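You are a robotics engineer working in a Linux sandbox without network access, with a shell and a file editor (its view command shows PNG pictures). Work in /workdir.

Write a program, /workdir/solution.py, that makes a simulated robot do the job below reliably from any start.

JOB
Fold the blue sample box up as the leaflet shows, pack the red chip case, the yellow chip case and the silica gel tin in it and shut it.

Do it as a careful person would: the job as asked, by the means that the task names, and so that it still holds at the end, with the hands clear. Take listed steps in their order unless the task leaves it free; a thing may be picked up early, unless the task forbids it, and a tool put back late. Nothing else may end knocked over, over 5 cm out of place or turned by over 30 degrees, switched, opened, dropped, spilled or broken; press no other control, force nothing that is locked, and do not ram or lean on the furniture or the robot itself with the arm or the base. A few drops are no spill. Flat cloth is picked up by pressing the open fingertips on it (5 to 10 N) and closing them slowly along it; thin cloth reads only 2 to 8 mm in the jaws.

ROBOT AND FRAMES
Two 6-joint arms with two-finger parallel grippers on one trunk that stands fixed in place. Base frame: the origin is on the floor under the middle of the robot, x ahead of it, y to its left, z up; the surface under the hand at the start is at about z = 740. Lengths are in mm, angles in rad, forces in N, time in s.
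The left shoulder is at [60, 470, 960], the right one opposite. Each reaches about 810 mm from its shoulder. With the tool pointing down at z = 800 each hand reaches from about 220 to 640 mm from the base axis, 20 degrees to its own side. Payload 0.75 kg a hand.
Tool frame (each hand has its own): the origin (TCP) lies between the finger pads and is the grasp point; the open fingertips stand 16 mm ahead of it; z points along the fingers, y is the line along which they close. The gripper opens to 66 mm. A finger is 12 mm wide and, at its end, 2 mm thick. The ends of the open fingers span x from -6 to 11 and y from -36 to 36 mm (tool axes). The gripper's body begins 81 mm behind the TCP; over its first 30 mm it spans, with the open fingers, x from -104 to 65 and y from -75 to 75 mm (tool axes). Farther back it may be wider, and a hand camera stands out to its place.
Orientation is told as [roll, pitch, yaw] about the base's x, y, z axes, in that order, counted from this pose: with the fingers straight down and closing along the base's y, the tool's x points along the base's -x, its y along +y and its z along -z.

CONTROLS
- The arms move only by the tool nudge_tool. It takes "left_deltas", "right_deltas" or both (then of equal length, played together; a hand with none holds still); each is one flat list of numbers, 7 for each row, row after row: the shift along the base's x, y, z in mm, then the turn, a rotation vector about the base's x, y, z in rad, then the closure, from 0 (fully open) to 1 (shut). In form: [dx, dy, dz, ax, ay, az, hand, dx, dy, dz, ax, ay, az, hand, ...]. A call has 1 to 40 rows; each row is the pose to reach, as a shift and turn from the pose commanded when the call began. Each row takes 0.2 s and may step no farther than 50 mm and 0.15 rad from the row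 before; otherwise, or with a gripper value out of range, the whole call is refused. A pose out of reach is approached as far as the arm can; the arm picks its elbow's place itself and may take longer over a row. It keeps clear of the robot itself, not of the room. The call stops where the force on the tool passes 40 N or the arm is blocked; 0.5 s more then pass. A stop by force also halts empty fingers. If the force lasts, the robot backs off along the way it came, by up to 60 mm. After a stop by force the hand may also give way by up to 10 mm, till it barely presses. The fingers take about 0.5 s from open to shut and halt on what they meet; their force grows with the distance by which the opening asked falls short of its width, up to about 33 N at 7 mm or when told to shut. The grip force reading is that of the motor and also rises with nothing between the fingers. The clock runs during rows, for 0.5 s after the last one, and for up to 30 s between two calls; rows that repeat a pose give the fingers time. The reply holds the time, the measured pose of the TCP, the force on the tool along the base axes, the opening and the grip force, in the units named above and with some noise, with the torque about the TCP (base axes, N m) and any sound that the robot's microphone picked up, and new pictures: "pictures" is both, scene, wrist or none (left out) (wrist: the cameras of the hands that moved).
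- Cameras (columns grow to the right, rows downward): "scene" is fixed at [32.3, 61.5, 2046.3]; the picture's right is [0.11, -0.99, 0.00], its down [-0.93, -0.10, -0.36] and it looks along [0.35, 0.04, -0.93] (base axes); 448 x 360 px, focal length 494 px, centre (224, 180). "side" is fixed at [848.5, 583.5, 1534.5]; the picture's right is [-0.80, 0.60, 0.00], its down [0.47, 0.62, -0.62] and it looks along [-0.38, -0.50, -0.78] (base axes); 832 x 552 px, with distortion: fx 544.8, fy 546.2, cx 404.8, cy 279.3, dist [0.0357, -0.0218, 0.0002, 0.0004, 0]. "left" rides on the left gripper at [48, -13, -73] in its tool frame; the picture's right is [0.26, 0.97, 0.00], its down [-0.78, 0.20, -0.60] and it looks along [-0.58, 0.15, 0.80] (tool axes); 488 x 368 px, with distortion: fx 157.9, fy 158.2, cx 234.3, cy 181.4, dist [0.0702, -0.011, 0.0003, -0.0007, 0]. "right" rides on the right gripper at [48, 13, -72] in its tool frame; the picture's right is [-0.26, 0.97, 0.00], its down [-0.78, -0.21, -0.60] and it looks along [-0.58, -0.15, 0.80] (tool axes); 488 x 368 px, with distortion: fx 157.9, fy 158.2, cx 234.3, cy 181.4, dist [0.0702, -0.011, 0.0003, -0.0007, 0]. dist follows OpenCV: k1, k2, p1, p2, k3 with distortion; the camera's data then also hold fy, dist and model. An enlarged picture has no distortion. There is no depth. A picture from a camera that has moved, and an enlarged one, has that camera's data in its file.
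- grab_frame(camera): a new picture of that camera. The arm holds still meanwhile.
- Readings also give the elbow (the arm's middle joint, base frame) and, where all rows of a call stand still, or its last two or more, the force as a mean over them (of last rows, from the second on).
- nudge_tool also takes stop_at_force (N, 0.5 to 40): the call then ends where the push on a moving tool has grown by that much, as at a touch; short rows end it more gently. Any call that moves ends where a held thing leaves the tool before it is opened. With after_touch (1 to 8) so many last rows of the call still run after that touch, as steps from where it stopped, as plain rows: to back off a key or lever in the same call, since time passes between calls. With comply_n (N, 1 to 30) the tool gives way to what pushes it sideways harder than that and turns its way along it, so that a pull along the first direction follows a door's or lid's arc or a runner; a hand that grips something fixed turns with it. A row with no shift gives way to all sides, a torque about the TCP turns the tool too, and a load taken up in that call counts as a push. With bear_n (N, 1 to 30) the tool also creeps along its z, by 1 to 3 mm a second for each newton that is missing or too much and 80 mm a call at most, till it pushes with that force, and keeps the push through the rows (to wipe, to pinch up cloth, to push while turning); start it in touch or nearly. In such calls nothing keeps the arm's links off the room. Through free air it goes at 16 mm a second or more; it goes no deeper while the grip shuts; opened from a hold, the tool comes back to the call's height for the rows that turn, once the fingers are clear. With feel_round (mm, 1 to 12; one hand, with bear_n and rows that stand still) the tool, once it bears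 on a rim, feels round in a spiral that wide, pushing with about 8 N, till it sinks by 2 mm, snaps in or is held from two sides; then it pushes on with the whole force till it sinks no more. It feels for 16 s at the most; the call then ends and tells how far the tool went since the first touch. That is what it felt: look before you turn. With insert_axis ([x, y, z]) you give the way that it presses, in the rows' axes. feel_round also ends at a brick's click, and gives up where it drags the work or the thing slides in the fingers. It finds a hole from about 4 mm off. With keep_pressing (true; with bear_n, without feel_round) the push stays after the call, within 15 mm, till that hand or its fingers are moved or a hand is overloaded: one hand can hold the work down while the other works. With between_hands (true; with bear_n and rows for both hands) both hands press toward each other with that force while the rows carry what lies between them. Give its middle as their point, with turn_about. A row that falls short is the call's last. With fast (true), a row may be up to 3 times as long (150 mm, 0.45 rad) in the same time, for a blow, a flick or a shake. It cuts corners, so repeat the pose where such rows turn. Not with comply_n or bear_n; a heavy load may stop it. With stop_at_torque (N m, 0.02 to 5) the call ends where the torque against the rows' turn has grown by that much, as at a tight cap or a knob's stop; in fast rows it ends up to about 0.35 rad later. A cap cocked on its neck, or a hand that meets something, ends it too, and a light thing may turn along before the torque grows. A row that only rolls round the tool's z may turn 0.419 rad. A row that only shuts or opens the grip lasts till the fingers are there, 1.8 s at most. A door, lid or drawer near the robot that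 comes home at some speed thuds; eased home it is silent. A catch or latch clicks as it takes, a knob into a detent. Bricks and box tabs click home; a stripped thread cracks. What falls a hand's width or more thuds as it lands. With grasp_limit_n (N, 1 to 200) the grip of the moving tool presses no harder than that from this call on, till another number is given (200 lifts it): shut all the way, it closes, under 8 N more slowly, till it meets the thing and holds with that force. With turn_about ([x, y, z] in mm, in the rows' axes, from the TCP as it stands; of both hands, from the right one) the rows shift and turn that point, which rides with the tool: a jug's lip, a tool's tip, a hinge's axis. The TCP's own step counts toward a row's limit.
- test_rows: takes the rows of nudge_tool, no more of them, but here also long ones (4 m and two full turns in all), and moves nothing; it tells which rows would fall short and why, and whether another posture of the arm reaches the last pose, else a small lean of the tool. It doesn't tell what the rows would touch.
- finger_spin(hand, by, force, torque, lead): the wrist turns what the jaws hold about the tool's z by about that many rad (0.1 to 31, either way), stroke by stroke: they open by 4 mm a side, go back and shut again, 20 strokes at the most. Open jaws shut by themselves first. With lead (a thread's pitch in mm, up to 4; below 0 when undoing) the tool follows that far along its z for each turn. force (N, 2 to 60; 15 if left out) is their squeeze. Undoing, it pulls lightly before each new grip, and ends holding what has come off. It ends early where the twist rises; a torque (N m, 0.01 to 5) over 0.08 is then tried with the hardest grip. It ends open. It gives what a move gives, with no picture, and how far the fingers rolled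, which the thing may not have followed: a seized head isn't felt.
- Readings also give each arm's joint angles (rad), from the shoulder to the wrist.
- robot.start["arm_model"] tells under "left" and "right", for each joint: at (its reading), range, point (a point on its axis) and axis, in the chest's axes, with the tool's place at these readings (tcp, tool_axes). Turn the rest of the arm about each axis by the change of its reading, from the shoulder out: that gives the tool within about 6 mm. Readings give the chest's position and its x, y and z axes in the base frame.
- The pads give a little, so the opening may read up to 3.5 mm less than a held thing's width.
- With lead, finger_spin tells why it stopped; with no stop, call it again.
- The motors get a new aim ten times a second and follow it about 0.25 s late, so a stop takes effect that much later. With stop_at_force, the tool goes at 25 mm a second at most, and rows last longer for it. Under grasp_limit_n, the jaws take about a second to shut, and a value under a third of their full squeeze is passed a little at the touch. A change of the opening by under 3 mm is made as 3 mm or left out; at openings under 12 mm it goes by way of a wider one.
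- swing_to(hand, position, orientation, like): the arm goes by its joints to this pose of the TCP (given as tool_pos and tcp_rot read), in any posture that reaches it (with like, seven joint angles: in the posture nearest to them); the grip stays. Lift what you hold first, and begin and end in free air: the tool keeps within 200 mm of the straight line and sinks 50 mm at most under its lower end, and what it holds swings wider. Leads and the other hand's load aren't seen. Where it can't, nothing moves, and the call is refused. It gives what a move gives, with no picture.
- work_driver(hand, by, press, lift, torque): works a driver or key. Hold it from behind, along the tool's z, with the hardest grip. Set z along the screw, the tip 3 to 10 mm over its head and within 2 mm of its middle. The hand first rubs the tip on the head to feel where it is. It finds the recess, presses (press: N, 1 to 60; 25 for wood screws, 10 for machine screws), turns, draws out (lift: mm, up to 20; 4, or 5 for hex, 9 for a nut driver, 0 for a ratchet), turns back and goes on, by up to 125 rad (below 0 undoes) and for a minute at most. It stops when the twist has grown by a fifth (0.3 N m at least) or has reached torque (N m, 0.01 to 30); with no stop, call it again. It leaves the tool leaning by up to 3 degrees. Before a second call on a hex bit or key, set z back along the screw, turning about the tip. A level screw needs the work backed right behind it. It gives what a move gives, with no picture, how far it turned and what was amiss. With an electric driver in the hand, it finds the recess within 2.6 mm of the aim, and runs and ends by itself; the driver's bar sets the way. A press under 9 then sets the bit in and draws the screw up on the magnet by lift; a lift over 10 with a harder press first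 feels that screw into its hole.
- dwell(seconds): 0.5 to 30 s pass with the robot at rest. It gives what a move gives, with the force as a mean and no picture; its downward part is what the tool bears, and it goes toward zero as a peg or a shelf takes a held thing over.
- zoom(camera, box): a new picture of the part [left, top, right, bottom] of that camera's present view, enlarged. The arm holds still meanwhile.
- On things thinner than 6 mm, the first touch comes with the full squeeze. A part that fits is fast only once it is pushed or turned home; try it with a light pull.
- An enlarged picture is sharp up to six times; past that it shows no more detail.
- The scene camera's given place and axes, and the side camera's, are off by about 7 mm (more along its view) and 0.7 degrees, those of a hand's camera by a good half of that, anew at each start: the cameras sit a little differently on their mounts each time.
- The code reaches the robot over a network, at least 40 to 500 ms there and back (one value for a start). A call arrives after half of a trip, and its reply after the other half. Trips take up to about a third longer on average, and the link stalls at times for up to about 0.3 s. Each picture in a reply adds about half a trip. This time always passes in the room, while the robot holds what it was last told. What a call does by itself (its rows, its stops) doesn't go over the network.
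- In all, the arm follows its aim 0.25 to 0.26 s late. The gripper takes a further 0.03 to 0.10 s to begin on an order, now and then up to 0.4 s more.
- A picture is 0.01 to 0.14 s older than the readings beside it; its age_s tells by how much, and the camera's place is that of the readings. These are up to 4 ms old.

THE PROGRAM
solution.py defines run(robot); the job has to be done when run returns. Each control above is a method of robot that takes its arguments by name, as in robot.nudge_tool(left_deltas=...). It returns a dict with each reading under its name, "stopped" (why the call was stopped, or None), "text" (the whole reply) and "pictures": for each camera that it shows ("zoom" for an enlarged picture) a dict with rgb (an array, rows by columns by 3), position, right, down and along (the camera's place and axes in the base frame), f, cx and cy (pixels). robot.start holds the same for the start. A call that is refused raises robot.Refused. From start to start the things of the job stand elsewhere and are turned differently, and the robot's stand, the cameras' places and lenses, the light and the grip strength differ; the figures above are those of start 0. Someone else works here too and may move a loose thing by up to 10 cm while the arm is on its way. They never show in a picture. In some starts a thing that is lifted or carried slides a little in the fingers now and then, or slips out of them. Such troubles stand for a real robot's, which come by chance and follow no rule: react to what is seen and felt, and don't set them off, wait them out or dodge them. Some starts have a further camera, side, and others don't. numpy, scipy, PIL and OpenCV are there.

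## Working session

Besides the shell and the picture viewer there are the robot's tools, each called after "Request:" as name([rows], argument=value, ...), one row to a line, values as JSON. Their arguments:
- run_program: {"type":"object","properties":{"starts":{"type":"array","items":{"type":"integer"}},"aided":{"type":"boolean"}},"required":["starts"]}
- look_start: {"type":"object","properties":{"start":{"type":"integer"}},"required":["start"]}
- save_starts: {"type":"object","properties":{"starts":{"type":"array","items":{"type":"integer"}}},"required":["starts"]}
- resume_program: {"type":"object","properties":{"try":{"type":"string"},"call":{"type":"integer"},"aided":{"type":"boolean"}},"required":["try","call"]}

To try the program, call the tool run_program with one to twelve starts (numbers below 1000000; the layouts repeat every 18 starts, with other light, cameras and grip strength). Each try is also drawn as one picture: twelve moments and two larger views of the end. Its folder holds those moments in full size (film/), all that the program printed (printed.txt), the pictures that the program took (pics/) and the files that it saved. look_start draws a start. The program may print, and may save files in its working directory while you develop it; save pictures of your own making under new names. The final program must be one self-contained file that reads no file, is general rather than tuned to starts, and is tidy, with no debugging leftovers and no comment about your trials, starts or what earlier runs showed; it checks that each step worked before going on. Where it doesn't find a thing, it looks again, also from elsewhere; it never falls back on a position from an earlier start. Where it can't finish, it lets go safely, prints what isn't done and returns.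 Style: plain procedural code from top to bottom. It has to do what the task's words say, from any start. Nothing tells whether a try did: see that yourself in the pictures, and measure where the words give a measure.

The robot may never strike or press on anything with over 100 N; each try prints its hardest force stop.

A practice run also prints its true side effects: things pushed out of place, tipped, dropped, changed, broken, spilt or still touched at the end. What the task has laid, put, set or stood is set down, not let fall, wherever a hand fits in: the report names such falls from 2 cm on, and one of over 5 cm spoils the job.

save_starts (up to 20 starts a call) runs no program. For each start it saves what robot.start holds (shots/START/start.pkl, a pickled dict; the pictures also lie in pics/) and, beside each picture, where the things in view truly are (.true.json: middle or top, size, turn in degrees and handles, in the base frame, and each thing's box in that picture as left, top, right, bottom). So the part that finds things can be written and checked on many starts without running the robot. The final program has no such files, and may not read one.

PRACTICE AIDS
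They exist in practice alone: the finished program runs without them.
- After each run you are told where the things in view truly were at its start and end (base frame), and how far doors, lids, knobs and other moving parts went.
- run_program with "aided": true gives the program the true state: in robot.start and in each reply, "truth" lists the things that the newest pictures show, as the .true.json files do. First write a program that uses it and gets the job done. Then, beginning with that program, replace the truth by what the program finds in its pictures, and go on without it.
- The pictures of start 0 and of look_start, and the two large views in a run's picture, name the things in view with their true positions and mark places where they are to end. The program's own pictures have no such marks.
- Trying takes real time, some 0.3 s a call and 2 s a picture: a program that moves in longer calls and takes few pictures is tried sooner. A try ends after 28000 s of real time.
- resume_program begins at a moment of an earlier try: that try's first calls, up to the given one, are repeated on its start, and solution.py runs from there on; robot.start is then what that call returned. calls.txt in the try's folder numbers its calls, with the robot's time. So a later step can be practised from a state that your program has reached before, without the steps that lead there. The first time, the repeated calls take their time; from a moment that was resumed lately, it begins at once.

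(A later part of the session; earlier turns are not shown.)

```bash
cd /workdir; cat src/p3.py src/p4.py
```

```text
# ---------------------------------------------------------------- the work frame

def roles():
    """The hand nearer the lid and the hand nearer the front."""
    return HANDS[::S["mirror"]]


def station(x, y, yaw):
    """A place to work on the box, told for a lid on the robot's left and mirrored for one on its right."""
    return np.array([x, y * S["mirror"], rad(yaw) if S["mirror"] > 0 else np.pi - rad(yaw)])


def way_to(goal, count):
    here = S["box"][:3]
    return here + np.linspace(0, 1, count)[:, None] * np.r_[goal[:2] - here[:2], wrap(goal[2] - here[2])]


def lay(place=None, z=0, pitch=0, roll=0, about=(0, 0, 0)):
    """Sets the work frame: the box here or at this place, raised by z, its front up by pitch and its "-" side by roll."""
    x, y, yaw = S["box"][:3] if place is None else place
    flat = rot_z(yaw) * [S["mirror"], 1, 1]
    axes = flat @ rot_x(-rad(pitch)) @ rot_y(rad(roll))
    S["frame"] = np.array([x, y, TABLE + z]) + (flat - axes) @ about, axes


def D(u, v, z):
    """A direction in the work frame."""
    return S["frame"][1] @ [u, v, z]


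def B(u, v, z):
    """A point in the work frame."""
    return S["frame"][0] + D(u, v, z)


def tool(z, x):
    """Tool axes with the fingers along z and with their x as near to this as can be."""
    y = unit(np.cross(z, x))
    return np.column_stack([np.cross(y, unit(z)), y, unit(z)])


def A(heading, tilt, roll):
    """An attitude in the work frame."""
    R = attitude(heading, tilt, roll)
    return tool(D(*R[:, 2]), D(*R[:, 0]))


def cos_sin(degrees):
    return np.cos(rad(degrees)), np.sin(rad(degrees))


# ---------------------------------------------------------------- looking

ARM_SPREAD = np.r_[0.02, 0.02, 0.02, 0.05, 0.05, 0.05, 0, 0.001, 0.003, 0.005, 0.005, 0, 8, 8, 6, 0.008, 0.008,
                   2, 2, 2, 0.006, 0.006, 0.006]
FIRST_SPREADS = {"scene": np.r_[6, 6, 8, 0.01, 0.01, 0.01], "left": ARM_SPREAD, "right": ARM_SPREAD}
NO_ERRORS = {name: 0 * spread for name, spread in FIRST_SPREADS.items()}
LATER_SPREADS = {"scene": np.zeros(6), **{hand: np.r_[np.zeros(17), 1.5, 1.5, 1.5, 0.005, 0.005, 0.005] for hand in HANDS}}


def aside(hand):
    """A pose out of the scene camera's way, from which the hand's camera sees the box."""
    return np.array([290, 350 * SIGN[hand], TABLE + 225]), attitude(-70 * SIGN[hand], 8, 0)


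def withdraw(hand):
    """Straight up, and then aside."""
    p = tip_now(hand)[0]
    return [to([p[0], p[1], max(p[2], TABLE + 160)], step=35, free=True), to(*aside(hand), OPEN, step=45, free=True)]


def fit_box(views, guess, loose):
    loose = [i for name in loose for i in named(name)]
    spread = np.r_[5, 5, 0.04, np.zeros(len(PANELS) - 1)]
    spread[loose] = 0.1
    box, _, agreement = fit_all(views, search_folds(views, guess, loose), spread, LATER_SPREADS, (8, 6, 4, 3, 2))
    return box, agreement


def look(*loose):
    """Takes the hands aside and finds the box, and the folds named, which are only roughly known."""
    views = views_of(move({h: withdraw(h) for h in HANDS}, rest=2, pictures="wrist"))
    guess = S["box"]
    for tries_left in (3, 2, 1, 0):
        box, agreement = fit_box([scene_around(rim_points(guess), 45)] + views, guess, loose)
        settled = np.abs(rim_points(box) - rim_points(guess)).max() < 45
        if agreement > 0.5 and (settled or not tries_left):
            S["box"] = box
            return lay()
        guess = search_box(scene(), box) if agreement <= 0.5 and tries_left % 2 else box
    raise Trouble("the box is not where and how it should be")


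def survey():
    """Finds the flat blank, and from views of it the errors of the arms and cameras."""
    looks = [(-40, 150, 170, -40, 5, 0), (-50, 90, 110, -50, 20, 0), (-20, 110, 100, -95, 35, 60),
             (20, 120, 100, -90, 35, -50), (-40, 150, 90, -50, 10, -110), (-70, 140, 100, 0, 35, -60),
             (-60, 150, 90, -10, 30, 60), (-50, 150, 80, -50, 5, 100)]
    move({h: withdraw(h) for h in HANDS})
    S["errors"] = NO_ERRORS
    for _ in range(3):
        box = search_box(scene(), S["box"])
        S["mirror"] = 1 if np.cos(box[2]) > 0 else -1
        views = [scene_around(rim_points(box), 50)]
        x, y = np.clip(rim_points(box).mean(0)[:2], (380, -120), (500, 120))
        for dx, dy, dz, heading, tilt, roll in looks:
            routes = {h: [to([x + dx, y + dy * m, TABLE + dz], attitude(heading * m, tilt, roll * m), step=40, free=True)]
                      for h, m in SIGN.items()}
            views += views_of(move(routes, rest=2, pictures="wrist"))
        move({h: withdraw(h) for h in HANDS})
        views.append(scene_around(rim_points(box), 50))
        box, errors, agreement = fit_all(views, box, np.r_[30, 30, 0.1, np.zeros(len(PANELS) - 1)], FIRST_SPREADS,
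                                         (28, 22, 16, 10, 6, 4, 2, 2))
        if agreement > 0.7:
            S["box"], S["errors"] = box, errors
            return lay()
    raise Trouble("the flat box was not found")


# ---------------------------------------------------------------- finding the things to pack

THINGS = {"red chip case": 50, "yellow chip case": 50, "silica gel tin": 45}
TIN = "silica gel tin"
CELL = 2.5
XS, YS = np.arange(190, 820, CELL), np.arange(-650, 650, CELL)
GRID = np.dstack(np.meshgrid(XS, YS, indexing="ij"))
VIEWPOINTS = ((290, 350, -25), (330, 140, -60), (470, 420, -10), (470, 200, 0))
SURE = 0.6


def clear_plan(view, xs, ys, z):
    """A view on a level plane, as a share of the table's colour, and where no arm hides it."""
    plain = ~is_blue(view["blue"], view["bright"]) & (view["bright"] > 60)
    clear = plan_of(view, (1 - robot_mask(view, camera_of(view))) * (view["bright"] > 6), xs, ys, z)
    return (plan_of(view, view["rgb"] / np.median(view["rgb"][plain], 0), xs, ys, z),
            cv2.erode(clear, square(3)) > 0)


def mean_over(image, pattern):
    sums = cv2.filter2D(image.astype(np.float32), -1, pattern.astype(np.float32), borderType=cv2.BORDER_CONSTANT)
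    return sums / np.abs(pattern).sum()


def spot(view, name, xs=XS, ys=YS):
    """The place and turn at which a view best shows this thing's outline and colour, and how well."""
    cell = xs[1] - xs[0]
    rgb, clear = clear_plan(view, xs, ys, TABLE + (17 if name == TIN else 10))
    dx, dy = np.gradient(np.log(rgb + 0.1), cell, axis=(0, 1))
    edges = ((dx + 1j * dy) ** 2).sum(2)
    edges *= clear / (np.abs(edges) + 0.02 ** 2)
    red, yellow = np.array([rgb[..., 0] - rgb[..., 1], rgb[..., :2].min(2) - rgb[..., 2]]) / (rgb.mean(2) + 0.1)
    redder = np.clip(red - np.maximum(yellow, 0), 0, 0.2) - np.clip(yellow - np.maximum(red, 0), 0, 0.2)
    x, y = np.mgrid[-int(50 / cell):int(50 / cell) + 1, -int(50 / cell):int(50 / cell) + 1] * cell
    best = -np.inf, None
    for yaw in [0] if name == TIN else rad(np.arange(0, 90, 3)):
        if name == TIN:
            out, across = np.hypot(x, y) - 22.5, np.arctan2(y, x)
        else:
            a, b = np.abs(x * np.cos(yaw) + y * np.sin(yaw)), np.abs(y * np.cos(yaw) - x * np.sin(yaw))
            out, across = np.maximum(a, b) - 24.5, yaw + np.pi / 2 * (b > a)
        line, rim, around = np.exp(-(out / 1.8) ** 2), np.abs(out) < 5, (out > 8) & (out < 14)
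        score = sum(mean_over(part(edges), pattern) * np.abs(pattern).sum() / line.sum()
                    for part in (np.real, np.imag) for pattern in [part(line * np.exp(2j * across))])
        score -= 0.4 * mean_over(np.abs(edges), around)
        if name == TIN:
            score += 2 * np.minimum(mean_over(rgb.min(2), out < -3) - mean_over(rgb.min(2), around), 0.15)
            score -= 5 * mean_over(np.abs(redder), rim) + 0.3 * mean_over(np.abs(edges), out < -4)
        else:
            score += np.clip(40 * mean_over(redder if name.startswith("red") else -redder, rim) - 0.15, -0.5, 0.3)
        i, j = np.unravel_index(score.argmax(), score.shape)
        if score[i, j] > best[0]:
            best = score[i, j], np.array([xs[i], ys[j], yaw])
    return best


def notice(name, views, *window):
    """Notes where these views show the thing, if they do."""
    score, place = max((spot(view, name, *window) for view in views), key=lambda found: found[0])
    if score > SURE:
        S["things"][name] = place
    return score > SURE


def views_over_table(x, y, heading):
    routes = {h: [withdraw(h)[0], to([x, y * m, TABLE + 225], attitude(heading * m, 10, 0), OPEN, step=45, free=True)]
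              for h, m in SIGN.items()}
    reply = move(routes, rest=2, pictures="wrist")
    return views_of(reply) + [scene_around(block((200, 760), (-20 * s, 620 * s), (TABLE,)), 0) for s in (1, -1)]


def find_thing(name):
    """Searches the table from one viewpoint after another."""
    require(any(notice(name, views_over_table(*viewpoint)) for viewpoint in VIEWPOINTS), f"the {name} is not to be seen")
    move({h: withdraw(h) for h in HANDS})


def survey_table():
    """Finds the things, how far the bare table reaches around each place, and what may stand tall at its far end."""
    views = views_over_table(*VIEWPOINTS[1]) + views_over_table(*VIEWPOINTS[0])
    seen, edged = np.zeros((2, *GRID.shape[:2]), bool)
    for view in views:
        (rgb, clear), eye = clear_plan(view, XS, YS, TABLE), camera_of(view)[0]
        smooth = cv2.GaussianBlur(np.log(rgb + 0.07), (0, 0), 2)
        slope = np.linalg.norm(np.gradient(smooth, CELL, axis=(0, 1)), axis=0).max(2)
        clear = cv2.erode(clear.astype(np.uint8), square(11)) > 0
        clear &= np.linalg.norm(GRID - eye[:2], axis=2) < 1.2 * (eye[2] - TABLE)
        seen |= clear
        edged |= clear & (slope > 0.0045)
    blank = (panel_at((GRID - S["box"][:2]) @ rot_z(S["box"][2])[:2, :2]) < 99).astype(np.uint8)
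    plain = cv2.morphologyEx((seen & ~edged) | cv2.dilate(blank, square(15)), cv2.MORPH_OPEN, square(7))
    parts = cv2.connectedComponents(plain, connectivity=4)[1]
    bare = cv2.morphologyEx((parts == np.median(parts[blank > 0])).astype(np.uint8), cv2.MORPH_CLOSE, square(5))
    S["bare"] = CELL * cv2.distanceTransform(np.pad(bare & ~blank, 1), cv2.DIST_L2, 5)[1:-1, 1:-1]
    for name in THINGS:
        if not notice(name, views):
            find_thing(name)
    tall = seen & (cv2.dilate(bare, square(7)) == 0) & (GRID[..., 0] > 620) & (distance_to_things(GRID) > 60)
    S["tall"] = np.array([[x, y, TABLE + z] for x, y in GRID[::6, ::6][tall[::6, ::6]]
                          for z in (50, 85, 120, 155)]).reshape(-1, 3)


def distance_to_things(places, but=None):
    others = [place[:2] for name, place in S["things"].items() if name != but]
    return np.min([np.linalg.norm(places - other, axis=-1) for other in others], axis=0)
```

```bash
cd /workdir; sed -n 1,260p src/p5.py
```

```text
# ---------------------------------------------------------------- holding and carrying the box

SIDES_STATION = (386, 6, -40)
FRONT_STATION = (412, 8, -4)
LID_STATION = (295, 0, -90)
SHUT_STATION = (400, -20, -15)
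BACK_CREASE = (0, 86.6, CARD / 2)


def above(p, R, gap, height=160):
    """A way point over p, reached through free air."""
    return to([p[0], p[1], max(p[2], TABLE + height)], R, gap, step=40, free=True)


def rise(hand, height=110):
    """Takes the push off the fingertips and lifts them."""
    p = tip_now(hand)[0]
    return [to(p, step=4), to([p[0], p[1], max(p[2], TABLE + height)], step=20)]


def hold(p, R, gap, force=20):
    """Both fingertips come down on the card and hold it to the table."""
    return [above(p, R, gap), to(p + 40 * UP, step=25), to(p + 9 * UP, step=12), to(p, push=-force * UP, step=4)]


def pad_pose(crease, out, along, reach, lean, flip):
    """A panel between the pads: the hand comes over its free edge, leaning along the crease, to reach mm from it."""
    c, n = cos_sin(lean)
    return crease + reach * out, tool(n * along - c * out, flip * along)


def side_pose(s, fold, v, depth, lean, flip, z=CARD / 2):
    """Side s, folded so, lies depth mm deep between the pads."""
    c, n = cos_sin(fold)
    return pad_pose(B(s * 81.5, v, z), D(s * c, 0, n), D(0, 1, 0), 51.2 - depth, lean, flip)


def take_card(poses):
    """Each hand goes on to its pose and shuts on the card there."""
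    move({h: [to(*pose, step=9), to(*pose, gap=0)] for h, pose in poses.items()}, rest=3, grasp_limit_n=200)
    require(all(0.8 < S["gap"][h] < 8 for h in poses), "the card is not between the pads")


def take_side(hand, s, *grip):
    """Takes a standing side from above; gives the hand's pose on it for a depth of the grip."""
    v, lean, flip = grip
    fold = folds("side")[int(s > 0)]
    p, R = side_pose(s, fold, v, -35, lean, flip)
    move({hand: [above(p, R, 40, 125), to(p, step=25)]})
    take_card({hand: side_pose(s, fold, v, 28, lean, flip)})
    return lambda depth=28: side_pose(s, 90, v, depth, lean, flip)


def leave(pose, gap=36):
    """Opens the pads and draws them off the card."""
    return [to(*pose(), step=5), to(*pose(), gap=gap), to(*pose(-40), step=14)]


def carry(goal):
    """Slides the box to the goal, held by whichever side and hand leave the most room."""
    way, near = way_to(goal, 5), rim_points(S["box"])

    def room(hand, s, v, lean, flip):
        lay()
        margins = [ease(hand, *side_pose(s, 90, v, 28, lean, flip), near)]
        for place, depth in [(way[0], -40), *((place, 28) for place in way[1:]), (way[-1], -40)]:
            lay(place)
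            margins.append(ease(hand, *side_pose(s, 90, v, depth, lean, flip)))
        return min(margins) - 0.2 * abs(v - 10) - 0.2 * abs(lean)
    options = product(HANDS, (-1, 1), (-20, 10, 40), (-45, -25, 0, 25, 45), (-1, 1))
    hand, s, *grip = max(options, key=lambda option: room(*option))
    lay()
    pose, route = take_side(hand, s, *grip), []
    for place in way:
        lay(place, 4)
        route.append(to(*pose(), step=15))
    move({hand: route})
    S["box"][:3] = goal
    lay()
    move({hand: leave(pose)})


def bring(place):
    """Sees to it that the box stands at this station."""
    goal = station(*place)
    for _ in range(3):
        if np.linalg.norm(goal[:2] - S["box"][:2]) < 14 and abs(wrap(goal[2] - S["box"][2])) < rad(5):
            return lay()
        carry(goal)
        look()
    raise Trouble("the box does not follow the hand")


# ---------------------------------------------------------------- the sides

def slot_pose(heading, tilt, ahead=-1.3, z=0.3):
    """The fingertips' lower corners stand on either side of the strip between the slots, so far ahead of their middle."""
    c, n = cos_sin(tilt)
    return B(0, SLOTS[0, 0, 1] + np.sign(heading) * (ahead + 5.5 * c), z + 5.5 * n), A(heading, tilt, 0)


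def slot_lean(hand, heading):
    """The steepest lean at the slots that the arm takes with ease."""
    return max(((heading, tilt) for tilt in (30, 25, 20)), key=lambda lean: min(ease(hand, *slot_pose(*lean)), 6))


def pinch(hand, lean, holder, spots):
    """While the holder keeps the blank still at one of these spots, the fingertips slide into the slots and shut."""
    holds = [(B(*spot, 4), A(swerve - lean[0], tilt, roll))
             for spot, swerve, tilt, roll in product(spots, (0, -25, 25, -50, 50), (35, 20, 50), (180, 0))]
    move({holder: hold(*max(holds, key=lambda pose: min(ease(holder, *pose), 20)), 30)})
    p, backward = slot_pose(*lean)[0], D(0, -np.sign(lean[0]), 0)
    for ahead in (4.5, 7, 2.5):
        move({hand: hold(*slot_pose(*lean, ahead, 2.3), OPEN, 10)})
        # Working the fingers frees them from the card's friction, so that a light pull draws them along.
        for pull in (5, 8, 11, 14):
            move({hand: [to(p + 3 * backward + UP, gap=gap, push=pull * backward - 10 * UP, step=1)
                         for gap in (OPEN, 59, OPEN)]}, rest=2)
            if short_of(hand, backward) < -0.5:
                break
        seat = p + (2 - short_of(hand, backward)) * backward
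        move({hand: [to(seat, push=-12 * UP, step=1), to(seat, gap=40, push=-12 * UP)]}, rest=4, grasp_limit_n=14)
        if 48 < S["gap"][hand] < 57:
            return move({holder: rise(holder) + withdraw(holder)[1:]})
        move({hand: rise(hand)})
    raise Trouble("the fingertips missed the slots")


def fetch_blank():
    """The hand nearer the lid takes a blank that the other cannot pinch to the middle of the table."""
    lid_hand, front_hand = roles()
    lean = slot_lean(lid_hand, -90)
    pinch(lid_hand, lean, front_hand, ((0, -170), (105, -115), (-105, -115)))
    route = [to(*slot_pose(*lean), step=4)]
    for place in way_to(station(*FRONT_STATION), 4):
        lay(place, 8)
        route.append(to(*slot_pose(*lean), step=9))
    move({lid_hand: route})
    S["box"][:3] = station(*FRONT_STATION)
    lay()
    p = slot_pose(*lean, z=1.5)[0]
    move({lid_hand: [to(p, step=4), to(p, gap=62), to(p + 50 * UP, step=10)]})
    survey()


def lift_blank():
    """Picks the flat blank up by the strip between its slots, and carries it to the station for the sides."""
    lid_hand, front_hand = roles()
    if ease(front_hand, *slot_pose(*slot_lean(front_hand, 90))) < 4:
        fetch_blank()
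    lean = slot_lean(front_hand, 90)
    pinch(front_hand, lean, lid_hand, ((0, 110), (0, 250)))
    move({front_hand: [to(*slot_pose(*lean), step=4), to(*slot_pose(*lean, z=23), step=8)]})
    S["box"][:3] = station(*SIDES_STATION)
    lay()
    move({front_hand: [to(B(0, -75, 30), A(90, 27, 0), step=9)]})
    require(S["gap"][front_hand] > 48, "the blank slipped out of the fingers")


def crease_sides():
    """Each hand takes a side of the lifted blank; they lay its floor on the table and fold the sides up."""
    lid_hand, front_hand = roles()
    lift_blank()

    def near(fold, z, depth=25):
        return side_pose(-1, fold, 0, depth, -40, -1, z)

    def far(fold, z, depth=25):
        return side_pose(1, fold, 0, depth, 30, -1, z)
    # The free hand takes the side next to it.
    lay(None, 80, 14, 10, (0, -75, 0))
    move({front_hand: [to(B(0, -75, 0), A(90, 38, 0), step=8)],
          lid_hand: [to(*near(5, 30, -45), 40, free=True), to(*near(5, 1, -15), step=15)]})
    take_card({lid_hand: near(5, 1)})
    # The other hand changes over from the slots to the far side.
    move({front_hand: [to(B(0, -75, 0), gap=60), to(B(0, -90, 50), step=15), to(B(80, -150, 100), step=30)]})
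    lay(None, 85)
    move({lid_hand: [to(*near(5, 1), step=8)],
          front_hand: [to(*far(25, 0, -70), OPEN, free=True), to(*far(25, -50, -25), step=15)]})
    take_card({front_hand: far(25, -50)})
    # Down, up past square, and back to where the sides rest.
    lay()
    hands = ((lid_hand, near), (front_hand, far))
    stages = ((30, 45), (40, 35), (50, 25), (60, 12), (70, 4), (82, 3), (95, 3))
    move({h: [to(*pose(fold, z)) for fold, z in stages] for h, pose in hands})
    expect(side=50)
    move({h: [to(*pose(fold, 2)) for fold in (85, 75, 65)] + leave(lambda depth=25: pose(58, 2, depth))
          for h, pose in hands})


def bearing(crease, s, fold, r, force=0, **options):
    """The shut fingertips bear on a side or a wing that is folded so far, r from this point of its crease."""
    c, n = cos_sin(fold)
    return to(B(s * (crease[0] + r * c + 3 * n), crease[1], CARD / 2 + r * n - 3 * c),
              push=force * D(-s * n, 0, c), **options)


def press_sides():
    """One hand holds the floor down while the other pushes a side in far enough to spring back upright."""
    bring(SIDES_STATION)
    for pusher, holder, s, now in zip(roles(), roles()[::-1], (-1, 1), folds("side")):
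        at = partial(bearing, (81.5, 0), s)
        if now < 85:
            move({holder: hold(B(-26 * s, 0, 4), A(10 - 90 * s, 28, 180), 36, 25),
                  pusher: [above(B(s * 150, 0, 0), A(54 + 90 * s, 44, 90 * s), 0),
                           to(B(s * 150, 0, 70), step=25), to(B(s * 140, 0, 22), step=15)]})
            move({pusher: [at(fold, 42, np.interp(fold, (50, 90, 130, 140), (0, 3, 4, 7)), step=8)
                           for fold in range(40, 141, 10)]}, rest=2)
            expect(s, side=88, front_ear=-18, back_ear=-18)
            for fold, force in ((145, 14), (147, 26 if now > 70 else 16)):
                move({pusher: [at(fold, 42, force, step=0.6)]}, rest=2)
            easing = ((140, 4), (125, 2), (110, 1), (95, 0), (80, 0), (70, 0))
            move({pusher: [at(fold, 42, force, step=12) for fold, force in easing] + [to(B(s * 130, 0, 130), step=25)]})
            move({holder: rise(holder, 130), pusher: withdraw(pusher)})


# ---------------------------------------------------------------- the ears and the front wall

def ear_pose(s, e, fold, away=0):
    """The flank of the shut fingers bears on the ear of side s at end e, folded so."""
    R = tool(D(0.2 * s + 0.1, -0.35 * e, -1), D(0, -e, 0))
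    c, n = cos_sin(fold)
    out, normal, z = D(-s * n, e * c, 0), D(s * c, e * n, 0), 26
    tips = block((-5.5, 5.5), (-2, 2), (0,)) @ R.T
    edges = block((-27.5, 27.5), (-23, 23), (-61,)) @ R.T - tips
    tops = tips + edges * ((47 - z - tips[:, 2]) / edges[:, 2])[:, None]
    return (B(81.5 * s, 83.2 * e, z) + (42 - tops.mean(0) @ out) * out
            + (CARD / 2 + away - (np.vstack([tips, tops]) @ normal).min()) * normal), R


def fold_ears(name, e, pusher, holder):
    """Sweeps the ears at one end in, far past square, while the other hand keeps their side upright."""
    bring(FRONT_STATION)
    for s, now in zip((-1, 1), folds(name)):
        if now < 78:
            pose, first = take_side(holder, s, -30 * e, 35 * e, -e), 40 if now > 59 else min(now - 19, -32)
            p, R = ear_pose(s, e, first, 8)
            move({holder: [to(*pose(), push=D(2 * s, 0, -6))],
                  pusher: [above(p, R, 0, 120), to(p + 40 * UP, step=25), to(p, step=15)]})
            move({pusher: [to(*ear_pose(s, e, fold), step=8) for fold in np.linspace(first + 10, 164, 16)]}, rest=2)
            expect(s, **{name: 88})
            move({pusher: [to(*ear_pose(s, e, fold, 3), step=15) for fold in np.linspace(164, 65, 6)]
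                  + [to(ear_pose(s, e, 65, 3)[0] + D(0, 40 * e, 90), step=20)]})
            move({holder: leave(pose)})


def fold_front_ears():
    fold_ears("front_ear", -1, *roles()[::-1])


def fold_back_ears():
    fold_ears("back_ear", 1, *roles())


def front_point(fold, r):
    """v and z of the point r from the crease of a front wall that is raised so far."""
    c, n = cos_sin(fold)
    return -86.6 - r * c, CARD / 2 + r * n
```

```bash
cd /workdir; sed -n 260,500p src/p5.py
```

```text
def one_tip(finger, v, z, tilt, gap, **options):
    """The leading (1) or the trailing (-1) fingertip of the hand at the front wall goes here."""
    c, n = cos_sin(tilt)
    return to(B(34, v, z) - finger * gap / 2 * D(0, c, n), A(94, tilt, 90), gap, **options)


def hold_floor():
    return hold(B(-24, 24, 4), A(-80, 28, 180), 36)


def crease_front():
    """One hand lifts the front end on to a finger of the other, which then raises the wall."""
    bring(FRONT_STATION)
    lid_hand, front_hand = roles()
    pose = take_side(lid_hand, -1, -20, -25, 1)
    ready, under = one_tip(-1, -240, 10, 55, OPEN, step=20), one_tip(-1, -170, 9, 55, OPEN, step=10)
    lay(None, 0, 5, 0, (0, 342, 0))
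    move({lid_hand: [to(*pose(), step=6)], front_hand: [above(ready["p"], ready["R"], OPEN, 130), ready]})
    move({front_hand: [under]})
    lay(None, 8)
    move({lid_hand: leave(pose)})
    lay()
    move({lid_hand: rise(lid_hand, 130)[1:] + hold_floor()})
    path = ((12, 88), (25, 88), (40, 84), (55, 78), (70, 74))
    move({front_hand: [one_tip(-1, *front_point(fold, r), 55, OPEN, step=7) for fold, r in path]})
    expect(front=34)
    move({front_hand: [one_tip(-1, *front_point(fold, r), 55, OPEN, step=14) for fold, r in path[3:0:-1]]
          + [one_tip(-1, -230, 25, 55, OPEN)]})
    move({lid_hand: rise(lid_hand)})


def crease_top(hand):
    """Raises the front wall, and bends what stands above the ears over them."""
    start, path = one_tip(1, -205, 25, 42, 0, step=20), ((15, 98, 42), (28, 91, 42), (42, 83, 40), (55, 76, 35))
    move({hand: [above(start["p"], start["R"], 0, 130), start]})
    move({hand: [one_tip(1, *front_point(fold, r), tilt, 0, step=8) for fold, r, tilt in path]
          + [one_tip(1, -112, 72, 25, 0, step=6), one_tip(1, -100, 70, 12, 0, step=6), one_tip(1, -100, 70, 5, 36)]})
    # A wall that leans in swings the ears under the inner wall, where they prop it; further strokes let it lean out.
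    for stroke in (((-90, 70, 5, 0), (-83, 69.5, 10, 20), (-75, 66, 15, 50), (-70.5, 60, 17, 75), (-69, 53, 18, 95)),
                   ((-72, 59, 8, 105), (-72, 53, 20, 103)), ((-75, 59, 8, 110), (-74, 53, 23, 106))):
        move({hand: [one_tip(1, v, z, 5, 36, push=force * D(0, *cos_sin(-slope)), step=3) for v, z, force, slope in stroke]})
        if short_of(hand, -UP) < 1:
            break
    move({hand: [one_tip(1, v, z, 5, 56, push=D(0, -pull, -4), step=6)
                 for v, z, pull in ((-55, 51, 0), (-47, 45, 0), (-50, 37, 2.5))]})
    require(short_of(hand, -UP) < 12, "the inner wall has caught on the ears")


def raise_rolled_wall(hand):
    """One finger raises a front wall that has sprung open again, and the other comes down on its inner wall."""
    start = one_tip(-1, -165, 16, 55, OPEN, step=20)
    move({hand: [above(start["p"], start["R"], OPEN, 130), start]})
    move({hand: [one_tip(-1, *front_point(fold, 38), 55, OPEN, step=7) for fold in (28, 45, 60, 75, 86)]
          + [one_tip(-1, -89.5, 36, tilt, gap, step=7) for tilt, gap in ((40, OPEN), (25, 60), (12, 52))]})


def curl(slope, r):
    """The leading fingertip bears on the inner wall, which stands slope degrees off the front wall, r from its crease."""
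    c, n = cos_sin(slope)
    v = -80 + r * n + 1.4 * c
    return one_tip(1, v, 51.5 - r * c + 1.4 * n, 0, v + 92, push=-3 * D(0, c, n), step=5)


def roll_front():
    """Rolls the wall's top and the inner wall over the ears, squeezes them together and slides the tabs home."""
    bring(FRONT_STATION)
    lid_hand, front_hand = roles()
    astride = partial(B, 34, -83)
    move({lid_hand: hold_floor()})
    (crease_top if folds("top")[0] + folds("inner")[0] < 60 else raise_rolled_wall)(front_hand)
    expect(front=90, top=80, inner=100)
    move({front_hand: [curl(slope, r) for slope, r in ((60, 39), (46, 43), (34, 45.5), (22, 46.5))]})
    for squeeze in (8, 14, 8):
        if S["clicks"] < 2:
            move({front_hand: [to(astride(8), gap=0, step=3)]}, rest=18, grasp_limit_n=200)
            require(S["gap"][front_hand] < 12, "the inner wall does not go in")
            move({front_hand: [to(astride(10), gap=16), to(astride(20), step=5)]})
            move({front_hand: [to(astride(20), gap=0)]}, rest=5, grasp_limit_n=squeeze)
            move({front_hand: [to(astride(18), push=-10 * UP, step=2),
                               to(astride(12), push=-(10 + 0.8 * squeeze) * UP, step=1)]}, rest=2)
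    move({front_hand: [to(astride(16), gap=36), to(astride(110), step=15)]})
    move({lid_hand: rise(lid_hand)})


# ---------------------------------------------------------------- the back wall and the lid

def crease_back():
    """Stands the tray up over its back wall, which stays on the table, and sets it down again."""
    expect(front=90, top=80, inner=100, side=90, front_ear=90)
    bring(FRONT_STATION)
    lid_hand, front_hand = roles()
    pose = take_side(lid_hand, -1, 42, 25, 1)

    def pitched(pitch, z=0, **options):
        lay(None, z, pitch, 0, BACK_CREASE)
        return to(*pose(), **options)

    def under(pitch):
        lay(None, 0, pitch, 0, BACK_CREASE)
        return B(-10, -65, -3 - 23 * np.tan(rad(max(62 - pitch, 0))))
    # One hand tips the tray until the fingers of the other fit under its floor.
    ready = [above(B(-10, -150, 0), A(95, 45, 90), 0, 130), to(B(-10, -135, 40), step=25), to(B(-10, -110, 10), step=15)]
    move({lid_hand: [pitched(21, 5, step=5)], front_hand: ready})
    move({front_hand: [to(under(21) + 4 * UP, step=10)]})
    expect(back=24)
    pitches = (30, 40, 50, 60, 70, 80, 92)
    move({lid_hand: [pitched(p, push=-7 * UP, step=20) for p in pitches],
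          front_hand: [to(under(p), step=30) for p in pitches]})
    pitches = (80, 65, 50)
    move({lid_hand: [pitched(p, step=15) for p in pitches],
          front_hand: [to(under(p) + D(0, -1.5, -1) * (80 - p), step=40) for p in pitches]})
    lay()
    move({front_hand: [to(B(60, -170, 130), step=40)]})
    move({lid_hand: [pitched(p, 1, step=15) for p in (35, 15, 0)] + leave(pose)})


def lid_slope(share):
    """How steeply a point of the lid, this share of the way from its crease, stands over the back crease."""
    return folds("back")[0] + share * folds("lid")[0]


def crease_flap():
    """Takes the flap between the pads and folds it far over the lid, which goes down on the table."""
    bring(FRONT_STATION)
    lid_hand, slope = roles()[0], lid_slope(0.76)

    def flap(back, fold, depth=24):
        lay(None, 0, -back, 0, BACK_CREASE)
        return pad_pose(B(-10, 300.4, CARD / 2), D(0, *cos_sin(fold)), D(1, 0, 0), 41.6 - depth, 15, -1)
    now = folds("flap")[0] + 0.24 * folds("lid")[0]
    p, R = flap(slope, now, -35)
    move({lid_hand: [above(p, R, OPEN, 230), to(p, step=25)]})
    take_card({lid_hand: flap(slope, now)})
    expect(flap=72)
    stages = ((slope, 25), (27, 50), (24, 75), (18, 105), (11, 122), (4, 137))
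    move({lid_hand: [to(*flap(back, fold), step=20) for back, fold in stages if fold > now]})
    move({lid_hand: [to(*flap(back, fold), step=20) for back, fold in ((14, 112), (22, 92), (slope, 76))]
          + leave(lambda depth=24: flap(slope, 74, depth))})


def crease_wings():
    """Each hand takes a wing and folds it up."""
    bring(LID_STATION)
    hands, slope = list(zip(roles(), (-1, 1), folds("wing"))), lid_slope(0.64)
    lay(None, 0, -slope, 0, BACK_CREASE)

    def wing(s, fold, depth=22):
        c, n = cos_sin(fold)
        return pad_pose(B(s * 77, 230, CARD / 2), D(s * c, 0, n), D(0, 1, 0), 43.1 - depth, 22 - slope, -1)
    move({h: [above(*wing(s, now + 18, -45), 50), to(*wing(s, now + 18, -25), step=20)] for h, s, now in hands})
    take_card({h: wing(s, now + 18) for h, s, now in hands})
    expect(wing=52)
    # The wings go past square in turn, for there is no room over the lid for both hands.
    pairs = ((30, 30), (45, 45), (60, 52), (80, 50), (102, 48), (80, 52), (62, 62), (52, 80), (48, 102))
    move({h: [to(*wing(s, pair[s > 0]), step=20) for pair in pairs] for h, s, _ in hands})
    move({h: [to(*wing(s, 58), step=20)] + leave(lambda depth=22: wing(s, 58, depth)) for h, s, _ in hands})


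def press_wings():
    """One hand holds the lid flat while the other presses a wing down on it, so that it springs back square."""
    bring(LID_STATION)
    slope = lid_slope(0.5)
    pressing = ((35, 0), (50, 1), (70, 3), (90, 5), (115, 6), (135, 6), (150, 6), (170, 7))
    easing = ((150, 4), (125, 2), (100, 0), (70, 0))

    def on_lid(share, off=4):
        c, n = cos_sin(slope * share)
        return B(0, 86.6 + 103 * c, off + 103 * n)
    for pusher, holder, s, now in zip(roles(), roles()[::-1], (-1, 1), folds("wing")):
        at = partial(bearing, (77, 218), s)
        if now < 86:
            move({holder: [above(on_lid(1), A(90 - 20 * s, 28, 180), 54), to(on_lid(1, 18), step=15)]
                  + [to(on_lid(share), step=10) for share in (1, 0.6, 0.3, 0)] + [to(on_lid(0), push=-25 * UP)],
                  pusher: [above(B(s * 170, 218, 0), A(90 + 75 * s, 42, 90 * s), 0, 130)]})
            expect(s, wing=93)
            move({pusher: [at(25, 70, step=20), at(25, 42, step=12)]
                  + [at(fold, 31, force, step=8) for fold, force in pressing]}, rest=2)
            move({pusher: [at(fold, 31, force, step=12) for fold, force in easing] + [at(65, 100, step=20)]})
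            move({holder: [to(on_lid(share), step=12) for share in (0, 0.4, 0.8)]
                  + [to(on_lid(1, 70), step=20), to(B(-s * 130, 200, 160))]})


def straddle(fold, force=0, stop=0, **options):
    """One fingertip bears on the lid, shut so far, and the other on the back wall behind it."""
    c, n = cos_sin(fold)
    upper, lower = np.array([86.6 - 42 * n + 1.5 * c, 52.3 + 42 * c + 1.5 * n]), np.array([89.0, 37])
    span = upper - lower
    return to(B(0, *(upper + lower) / 2), A(-82, np.degrees(np.arctan2(span[1], -span[0])), -90), np.linalg.norm(span),
              push=D(0, -force * c - stop, -force * n), **options)


def on_flap(lid, flap, force=0, off=0, **options):
    """The fingertips bear on the flap's face, with the lid shut and the flap folded so far."""
    (c, n), (fc, fn) = cos_sin(lid), cos_sin(lid + flap)
    off += CARD / 2 + 5.5 * abs(np.sin(rad(lid + flap - 135)))
    return to(B(0, 86.6 - 163 * n - 28 * fn + off * fc, 52.3 + 163 * c + 28 * fc + off * fn), A(90, 45, 180),
              push=force * D(0, n, -c), **options)


def shut_lid():
    """One hand raises the back wall and lowers the lid; the other holds the box, tucks the flap in and presses the lid."""
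    bring(SHUT_STATION)
    lid_hand, front_hand = roles()
    flap, spring = folds("flap")[0], 3 if folds("lid")[0] < 30 else 1
    # The back wall comes up against the ears, and the lid over the tray.
    move({front_hand: hold(B(0, -83, 54), A(90, 42, 180), 56),
          lid_hand: [above(B(0, 380, 0), A(-82, 84, -90), 0, 190), to(B(0, 350, 84))]})
    move({lid_hand: [to(B(0, 200, 84), step=15), to(B(0, 150, 88), push=D(0, -2, 0), step=10),
                     to(B(0, 150, 65), A(-82, 77, -90), 57, push=D(0, -2, 0), step=6),
                     straddle(16, 2, 2, step=8), straddle(18, 2, 5, step=4)]})
    move({lid_hand: [straddle(fold, spring, 5, step=4) for fold in (24, 34, 42, 50, 60)] + [straddle(60, spring, 1)]})
    # The flap is bent in until its edge is behind the inner wall.
    move({front_hand: [to(B(0, -83, 56), step=4), to(B(0, -125, 70), step=10), to(B(0, -125, 145), step=15),
                       on_flap(60, flap, off=14, step=10)]})
    expect(back=88, lid=94, flap=86)
    for tuck in (((60, flap, 0), (60, 0.6 * flap + 44, 2), (61, 0.3 * flap + 77, 3), (63, 112, 4)),
                 ((68, 115, 4), (73, 115, 4), (78, 113, 4))):
        move({front_hand: [on_flap(*stage, step=3) for stage in tuck],
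              lid_hand: [straddle(lid, spring + 1, force) for lid, _, force in tuck]})
    require(short_of(front_hand, -UP) < 5, "the flap has caught on the front wall")
    # The lid is pressed home at its front edge.
    move({lid_hand: [straddle(80, 12, 4)]})
    move({front_hand: [to(B(0, -100, 68), step=5), to(B(0, -95, 110), step=15), to(B(0, -55, 100), step=15)],
          lid_hand: [straddle(84, 12, 1)]})
    move({front_hand: [to(B(0, -55, 55), step=6), to(B(0, -55, 53), push=-15 * UP)],
          lid_hand: [straddle(86, 4), straddle(86)]})
    move({lid_hand: [to(B(0, 110, 110), step=12)]})
    move({front_hand: rise(front_hand)})
```

```bash
cd /workdir; cat src/p6.py src/p7.py; cat src/tail.py
```

```text
# ---------------------------------------------------------------- moving the things

# The part of the table that the box and the hands sweep at the stations, for a lid on the robot's left.
BUSY = np.array([(200, -100), (300, -200), (430, -245), (520, -225), (655, 130), (655, 235), (560, 320), (380, 360),
                 (240, 250)])


def on_thing(place, heading, tilt):
    """The pose of a hand that holds a thing lying on the table here."""
    R = attitude(heading, tilt, 0)
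    return np.array([place[0], place[1], TABLE + 11.5]) + 5 * R[:, 2], R


def plan_transfer(name, goals):
    """The handiest way to take a thing and lay it at one of the goals: the hand, and its poses here and there."""
    others = [[x, y, TABLE] + block((-25, 0, 25), (-25, 0, 25), (18,)) @ rot_z(yaw).T
              for other, (x, y, yaw) in S["things"].items() if other != name]
    near = np.vstack([rim_points(S["box"]), S["tall"], *others])

    def best(hand, places, tilt, gap):
        options = []
        for place in places:
            facing = np.arctan2(place[1] - 470 * SIGN[hand], place[0] - 60)
            room = min(20, 2 * (distance_to_things(place[:2], name) - 52))
            for heading in place[2] + rad(np.arange(0, 360, 15 if name == TIN else 90)):
                if abs(wrap(heading - facing)) < rad(125):
                    pose = on_thing(place, np.degrees(heading), tilt)
                    options.append((min(ease(hand, *pose, near, gap), room) - 2 * abs(wrap(heading - facing)), pose))
        return max(options, key=lambda option: option[0])
    plans = []
    for hand, tilt in product(HANDS, (-10, 0, 10, 20, 30, 40)):
        here, taking = best(hand, [S["things"][name]], tilt, OPEN)
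        there, laying = best(hand, goals(hand), tilt, THINGS[name] + 10)
        plans.append((min(here, there) + 0.2 * max(here, there) - 0.05 * abs(tilt - 10), hand, taking, laying))
    return max(plans, key=lambda plan: plan[0])[1:]


def look_down(hand, route, name, place, reach):
    """Follows the route and looks for the thing around this place."""
    x, y = place[:2]
    views = views_of(move({hand: route}, rest=2, pictures="wrist", grasp_limit_n=200))
    return notice(name, views, np.arange(x - reach, x + reach, 1.5), np.arange(y - reach, y + reach, 1.5))


def pick_up(name, goals):
    """Takes the thing from where a last look shows it; gives the hand and its pose at the goal."""
    hand, (p, R), laying = plan_transfer(name, goals)
    for _ in range(4):
        hover, before, seen_from = p - 75 * R[:, 2], hand, (p, R)
        if not look_down(hand, withdraw(hand)[:1] + [above(hover, R, OPEN), to(hover)], name, p, 150):
            find_thing(name)
        hand, (p, R), laying = plan_transfer(name, goals)
        if hand != before:
            move({before: withdraw(before)})
        elif np.linalg.norm(p - seen_from[0]) < 20 and np.linalg.norm(turn_of(R @ seen_from[1].T)) < 0.6:
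            move({hand: [to(p - 45 * R[:, 2], R, step=15), to(p, step=10)]})
            move({hand: [to(p, gap=0)]}, rest=5, grasp_limit_n=12)
            require(-6 < S["gap"][hand] - THINGS[name] < 3, f"the {name} is not between the pads")
            return hand, laying
    raise Trouble(f"the {name} does not stay where it is seen")


def transfer(name, goals, corner=None):
    """Carries a thing low over the table and the box, if need be round a corner, and lays it down."""
    hand, (goal, R1) = pick_up(name, goals)
    (start, R0), rim = tip_now(hand), rim_points(S["box"])
    bend = (start + goal) / 2 if corner is None else corner(start)
    way = np.vstack([np.linspace(start, bend, 8), np.linspace(bend, goal, 6)[1:]])
    gaps = np.linalg.norm(way[:, None, :2] - rim[:, :2], axis=2)
    way[:, 2] = np.maximum((rim[:, 2] + 24 - 0.8 * np.maximum(gaps - 50, 0)).max(1), TABLE + 34)
    twist = turn_of(R1 @ R0.T)
    move({hand: [to(start, step=5)] + [to(p, turn(min(k / 8, 1) * twist) @ R0, step=20) for k, p in enumerate(way)]})
    require(S["gap"][hand] > THINGS[name] - 8, f"the {name} slipped out of the fingers")
    floor = CARD * (panel_at((goal - B(0, 0, 0)) @ S["frame"][1]) < 99)
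    move({hand: [to(goal + (floor + 14) * UP, step=10), to(goal + (floor - 1) * UP, push=-2 * UP, step=4)]})
    p = tip_now(hand)[0]
    move({hand: [to(p + UP, gap=THINGS[name] + 10)]}, rest=3)
    hover = p + 25 * UP - 60 * R1[:, 2]
    if not look_down(hand, [to(p + 25 * UP, step=10), to(hover, step=20), to(hover, gap=OPEN)], name, goal, 90):
        find_thing(name)


def clearance(places):
    """How far these places lie outside of all that the box and the hands will sweep."""
    swept = [rim_points(np.r_[place, S["box"][3:]])[:, :2] for place in way_to(station(*SIDES_STATION), 6)]
    hull = cv2.convexHull(np.vstack([BUSY * [1, S["mirror"]], *swept]).astype(np.float32))
    return np.array([-cv2.pointPolygonTest(hull, (float(x), float(y)), True) for x, y in places])


def is_clear(name):
    return clearance([S["things"][name][:2]])[0] > 42


def clear_away(name):
    """Lays a thing aside, on bare table near by, where the folding will not reach it."""
    places = GRID[::4, ::4][(S["bare"][::4, ::4] > 35) & (distance_to_things(GRID[::4, ::4], name) > 85)]
    places = places[clearance(places) > 55]
    require(len(places), "there is no room on the table")

    def goals(hand):
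        stretch = np.linalg.norm(places - [60, 470 * SIGN[hand]], axis=1)
        cost = np.linalg.norm(places - S["things"][name][:2], axis=1) + 5 * np.maximum(np.abs(stretch - 440) - 110, 0)
        x, y = places[cost.argmin()]
        return [np.array([x, y, np.arctan2(y - 470 * SIGN[hand], x - 60)])]
    transfer(name, goals)


def is_packed(name):
    u, v, _ = (np.r_[S["things"][name][:2], TABLE] - B(0, 0, 0)) @ S["frame"][1]
    return abs(u) < 52 and -42 < v < 60


def pack(name):
    """The chip cases go side by side at the front of the tray and the tin behind them, clear of the wings and the flap."""
    bring(LID_STATION)
    beside_another = any(is_packed(other) for other in THINGS if other != name)
    offsets = (20, 30, 40) if beside_another else (40,)
    places = [(0, 48)] if name == TIN else [(s * u, -15) for s in (-1, 1) for u in offsets]

    def beside_tray(p):
        return B(np.clip((p - B(0, 0, 0)) @ D(1, 0, 0), -170, 170), 10, 0)
    transfer(name, lambda hand: [np.r_[B(u, v, 0)[:2], S["box"][2]] for u, v in places], beside_tray)


# ---------------------------------------------------------------- the job

def begin(robot):
    """Sets up what is known at the start."""
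    S.update(robot=robot, things={}, q={}, gap={}, goal={}, aim={}, clicks=0, mirror=1, box=np.zeros(len(PANELS) + 2),
             grip={h: 0.0 for h in HANDS}, push={h: np.zeros(3) for h in HANDS}, errors=NO_ERRORS)
    take(robot.start)
    S["wide"] = make_view("scene", robot.start["pictures"]["scene"])
    for hand in HANDS:
        S["aim"][hand] = read_pose(robot.start, hand)


def let_go():
    """Lowers what is held, opens the fingers and draws them back, whatever they meet on the way."""
    def lower(hand, p, R):
        gap, room = S["gap"][hand], (np.vstack(BODY[hand]) @ R[2]).min() - TIP @ R[2] + p[2] - TABLE
        holds_card, holds_more = 0.8 < gap < 8, gap >= 8 and S["grip"][hand] > 0.3 and abs(R[2, 1]) < 0.5
        drop = np.clip(min(p[2] - TABLE - 30, room - 12), 0, 200) if holds_card or holds_more else 0
        return [to(p - drop * UP, step=12)]

    def release(hand, p, R):
        gap = S["gap"][hand]
        return [to(p, gap=min(gap + 24, OPEN) if gap > 0.8 else None), to(p - 45 * R[:, 2], step=10)]
    for stage in (lower, release):
        for hand in HANDS:
            try:
                move({hand: stage(hand, *tip_now(hand))})
            except Trouble as trouble:
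                print("While letting go:", trouble)


# Each step: its title, what does it, the folds to measure after it, and the test that it is done.
STEPS = (
    *((f"lay the {name} aside", partial(clear_away, name), (), partial(is_clear, name)) for name in THINGS),
    ("crease the sides", crease_sides, ("side",), lambda: folds("side").min() > 35),
    ("stand the sides up", press_sides, ("side",), lambda: folds("side").min() > 83),
    ("fold the front ears", fold_front_ears, ("front_ear", "side"), lambda: folds("front_ear").min() > 78),
    ("fold the back ears", fold_back_ears, ("back_ear", "side"), lambda: folds("back_ear").min() > 78),
    ("crease the front wall", crease_front, ("front", "top", "inner"), lambda: folds("front")[0] > 20),
    ("roll the front wall over", roll_front, ("front", "top", "inner"), lambda: S["clicks"] and folds("front")[0] > 80),
    ("crease the back wall", crease_back, ("back",), lambda: lid_slope(0.76) > 14),
    ("fold the flap", crease_flap, ("back", "lid", "flap"), lambda: folds("flap")[0] > 35),
    ("crease the wings", crease_wings, ("back", "wing"), lambda: folds("wing").min() > 35),
    ("stand the wings up", press_wings, ("back", "wing"), lambda: folds("wing").min() > 86),
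    *((f"pack the {name}", partial(pack, name), (), partial(is_packed, name)) for name in THINGS),
    ("shut the lid", shut_lid, ("back", "lid", "flap"), lambda: lid_slope(1) > 175))


def attempt(title, action):
    """Tells whether the action ran to its end; if not, the hands let go."""
    try:
        action()
    except (Trouble, ValueError) as trouble:
        print(f"Trying to {title}: {trouble}.")
        let_go()
        return False
    return True


def accomplish(title, step, loose, done):
    """Works at a step until the pictures show it done."""
    for _ in range(5):
        if done():
            return
        attempt(title, step)
        require(any(attempt("see the box", partial(look, *loose)) for _ in range(2)), "the box cannot be made out")
    require(done(), f"five tries to {title} failed")


def prepare():
    """Brings the arms into their working posture and finds the box and the things."""
    for hand in HANDS:
        swing(hand, posture(hand, *aside(hand)))
    survey()
    survey_table()


def run(robot):
    begin(robot)
    left = list(STEPS)
    try:
        prepare()
        while left:
            accomplish(*left[0])
            left.pop(0)
        print("The box is folded, packed and shut.")
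    except (Trouble, ValueError) as trouble:
        let_go()
        print(f"Gave up: {trouble}. Not done:", ", ".join(step[0] for step in left))


# ================================================================ DEV TAIL
import pickle, time, zlib
np.set_printoptions(suppress=True, precision=1, linewidth=200)
import builtins


def print(*a, loud=False):
    with open("log.txt", "a") as f: builtins.print(*a, file=f)
    if loud or str(a[0]).startswith(("Trying", "Gave", "GAVE", "DONE", "While")): builtins.print(*a)


def tag_of(step):
    f = step[1]
    return f.func.__name__ + "_" + f.args[0][:3] if hasattr(f, "func") else f.__name__


_notice = notice
def notice(name, views, *window):
    found = [spot(view, name, *window) for view in views]
    ok = _notice(name, views, *window)
    t = G["all"].get(name)
    place = max(found, key=lambda f: f[0])[1]
    print(f"  notice {name[:3]}", ok, " ".join(f"{f[0]:.2f}" for f in found), place * [1, 1, 57.3], *((t["centre"], t["yaw"], t["tilt"]) if t else ()))
    if window or not ok: dump("notice_" + name[:3], window=window)
    return ok
_run, _take, _move, _look, _make_view, _accomplish = run, take, move, look, make_view, accomplish
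T_NAMES = {"front": "front wall", "top": "wall top", "inner": "inner wall", "back": "back wall", "lid": "lid", "flap": "lid flap"}
G = {"n": 0, "step": "", "reply": {}, "truth": {}, "looks": 0, "pics": [], "readings": {}}


class Counter:
    def __init__(s, robot): s.r = robot; s.start = robot.start; s.Refused = robot.Refused
    def __getattr__(s, k):
        f = getattr(s.r, k)
        def g(**a):
            G["n"] += 1
            with open("texts.txt", "a") as o: builtins.print("CALL", G["n"], k, {n: (len(v) // 7, np.round(v[-7:], 2).tolist()) if "deltas" in n else v for n, v in a.items()}, file=o)
            return f(**a)
        return g


def take(reply):
    G["readings"].update({k: v for k, v in reply.items() if k not in ("pictures", "truth", "text")})
    if reply.get("truth"): G["truth"] = {t["name"].replace("blue sample box ", ""): t for t in reply["truth"]}; G.setdefault("all", {}).update(G["truth"])
    if reply.get("heard"): print("     heard", reply["heard"])
    if reply.get("stopped"): print("     STOP", reply["stopped"])
    with open("texts.txt", "a") as f: builtins.print("#", G["n"], str(reply.get("text"))[:1500], file=f)
    return _take(reply)


def make_view(name, picture):
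    v = _make_view(name, picture)
    G["pics"].append((name, {k: (cv2.imencode(".png", x)[1] if k == "rgb" else x) for k, x in picture.items()}, dict(S["q"]), dict(S["gap"])))
    return v


def true_box():
    T = G.get("all", {})
    if "blue sample box" not in T: return None
    b, box, names = T["blue sample box"], S["box"].copy(), dict(T_NAMES)
    for s, t in zip("-+", ("left", "right")[::S["mirror"]]):
        names.update({"side" + s: t + " side", "front_ear" + s: t + " front ear", "back_ear" + s: t + " back ear", "wing" + s: t + " lid wing"})
    box[:3] = b["centre"][0], b["centre"][1], rad(b["yaw"])
    for k, n in names.items():
        if n in T: box[2 + PART[k]] = rad(T[n]["now"])
    return box


SHORT = [p[0].replace("front_ear", "fe").replace("back_ear", "be").replace("side", "s").replace("wing", "w").replace("front", "fr").replace("inner", "in") for p in PANELS[1:]]
def show(box):
    tilt = G.get("all", {}).get("blue sample box", {}).get("tilt")
    return f"({box[0]:.0f},{box[1]:.0f},{np.degrees(wrap(box[2])):.0f}){' tilt%d' % tilt if tilt else ''} " + " ".join(f"{n}{a:+.0f}".replace("++", "+ ").replace("-+", "- ") for n, a in zip(SHORT, np.degrees(box[3:])) if abs(a) > 1.5)


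def dump(tag, **more):
    G["looks"] += 1
    pickle.dump({"pics": G["pics"], "S": {k: v for k, v in S.items() if k not in ("robot", "wide")}, "truth": true_box(), "things": G.get("all"), **more}, open(f"look_{G['looks']:02d}_{tag}.pkl", "wb"))
    G["pics"] = []


def move(routes, **options):
    reply = _move(routes, **options)
    if G["step"] in DEV["verbose"] or "all" in DEV["verbose"]:
        if G["all"] and DEV["grab"]: order("grab_frame", camera="scene")
        r, s = G["readings"], f"  c{G['n']} t{G['readings']['time']:.0f}"
        for h in routes:
            g, R = S["goal"][h]; p, Rn = tip_now(h); flat = rot_z(S["box"][2]) * [S["mirror"], 1, 1]
            i = lambda v: "[" + ",".join(str(round(x, DEV.get("digits"))) for x in v @ flat) + "]"
            s += f" | {h[0]} {i(p - [*S['box'][:2], TABLE])} e{i(p - g)} F{i(np.array(r[h + '_ft_force']))} g{S['gap'][h]}"
        b = true_box()
        if b is not None:
            old = G.get("last", b * 0); G["last"] = b.copy(); c = b.copy(); c[3:] *= np.abs(b - old)[3:] > 0.02
            s += " | " + show(c)
        print(s)
    return reply


def look(*loose):
    guess, G["pics"], t0, verbose = S["box"].copy(), [], time.process_time(), DEV["verbose"]
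    DEV["verbose"] = ()
    try:
        _look(*loose); failed = ""
    except Trouble as e:
        failed = "FAILED " + str(e)
        if not DEV["truth"]: dump(G["step"], guess=guess, loose=loose); raise
    finally:
        DEV["verbose"] = verbose
    b = true_box()
    dump(G["step"], guess=guess, loose=loose)
    if b is None: return print(f" look{G['looks']} t{G['readings']['time']:.0f}", show(S["box"]))
    d = S["box"] - b; d[2] = wrap(d[2])
    print(f" look{G['looks']} t{G['readings']['time']:.0f}", show(b), f"| err {d[0]:.1f},{d[1]:.1f},{np.degrees(d[2]):.1f}", *[f"{n}:{a:+.0f}" for n, a in zip(SHORT, np.degrees(d[3:])) if abs(a) > 3.5], failed, f"cpu{time.process_time() - t0:.0f}")
    if DEV["truth"]:
        S["box"][3:] = b[3:]
        if np.hypot(*d[:2]) > 3 or abs(d[2]) > 0.03: S["box"][:3] = b[:3]
        lay()


def accomplish(title, step, loose, done):
    def once():
        ok = done()
        if not ok and G["tries"] >= DEV["tries"]: raise Trouble("DEV: no more tries")
        G["tries"] += 1
        return ok
    return _accomplish(title, step, loose, once)


def checkpoint(tag):
    pickle.dump({"S": {k: v for k, v in S.items() if k != "robot"}, "G": {k: v for k, v in G.items() if k != "pics"}}, open(f"cp_{tag}.pkl", "wb"))
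    print(f"== {tag} call {G['n']}")


def run(robot):
    G["all"] = {}
    names = [tag_of(s) for s in STEPS]
    try:
        if DEV["resume"]:
            d = pickle.load(open(DEV["resume"], "rb")); S.update(d["S"]); G.update(d["G"]); S["robot"] = Counter(robot); take(robot.start)
            first = names.index(DEV["resume"].split("cp_")[-1][:-4])
        else:
            begin(Counter(robot)); first = 0
            prepare()
            b = true_box(); dump("survey")
            print(" survey", show(S["box"]), "truth", b[:2] if b is not None else "", np.degrees(b[2]) if b is not None else "")
        for step in STEPS[first:]:
            G["step"] = tag_of(step); G["tries"] = 0
            checkpoint(G["step"])
            if G["step"] == DEV["stop"]: return
            accomplish(*step)
        print("DONE")
    except Trouble as trouble:
        print("GAVE UP", trouble)
```

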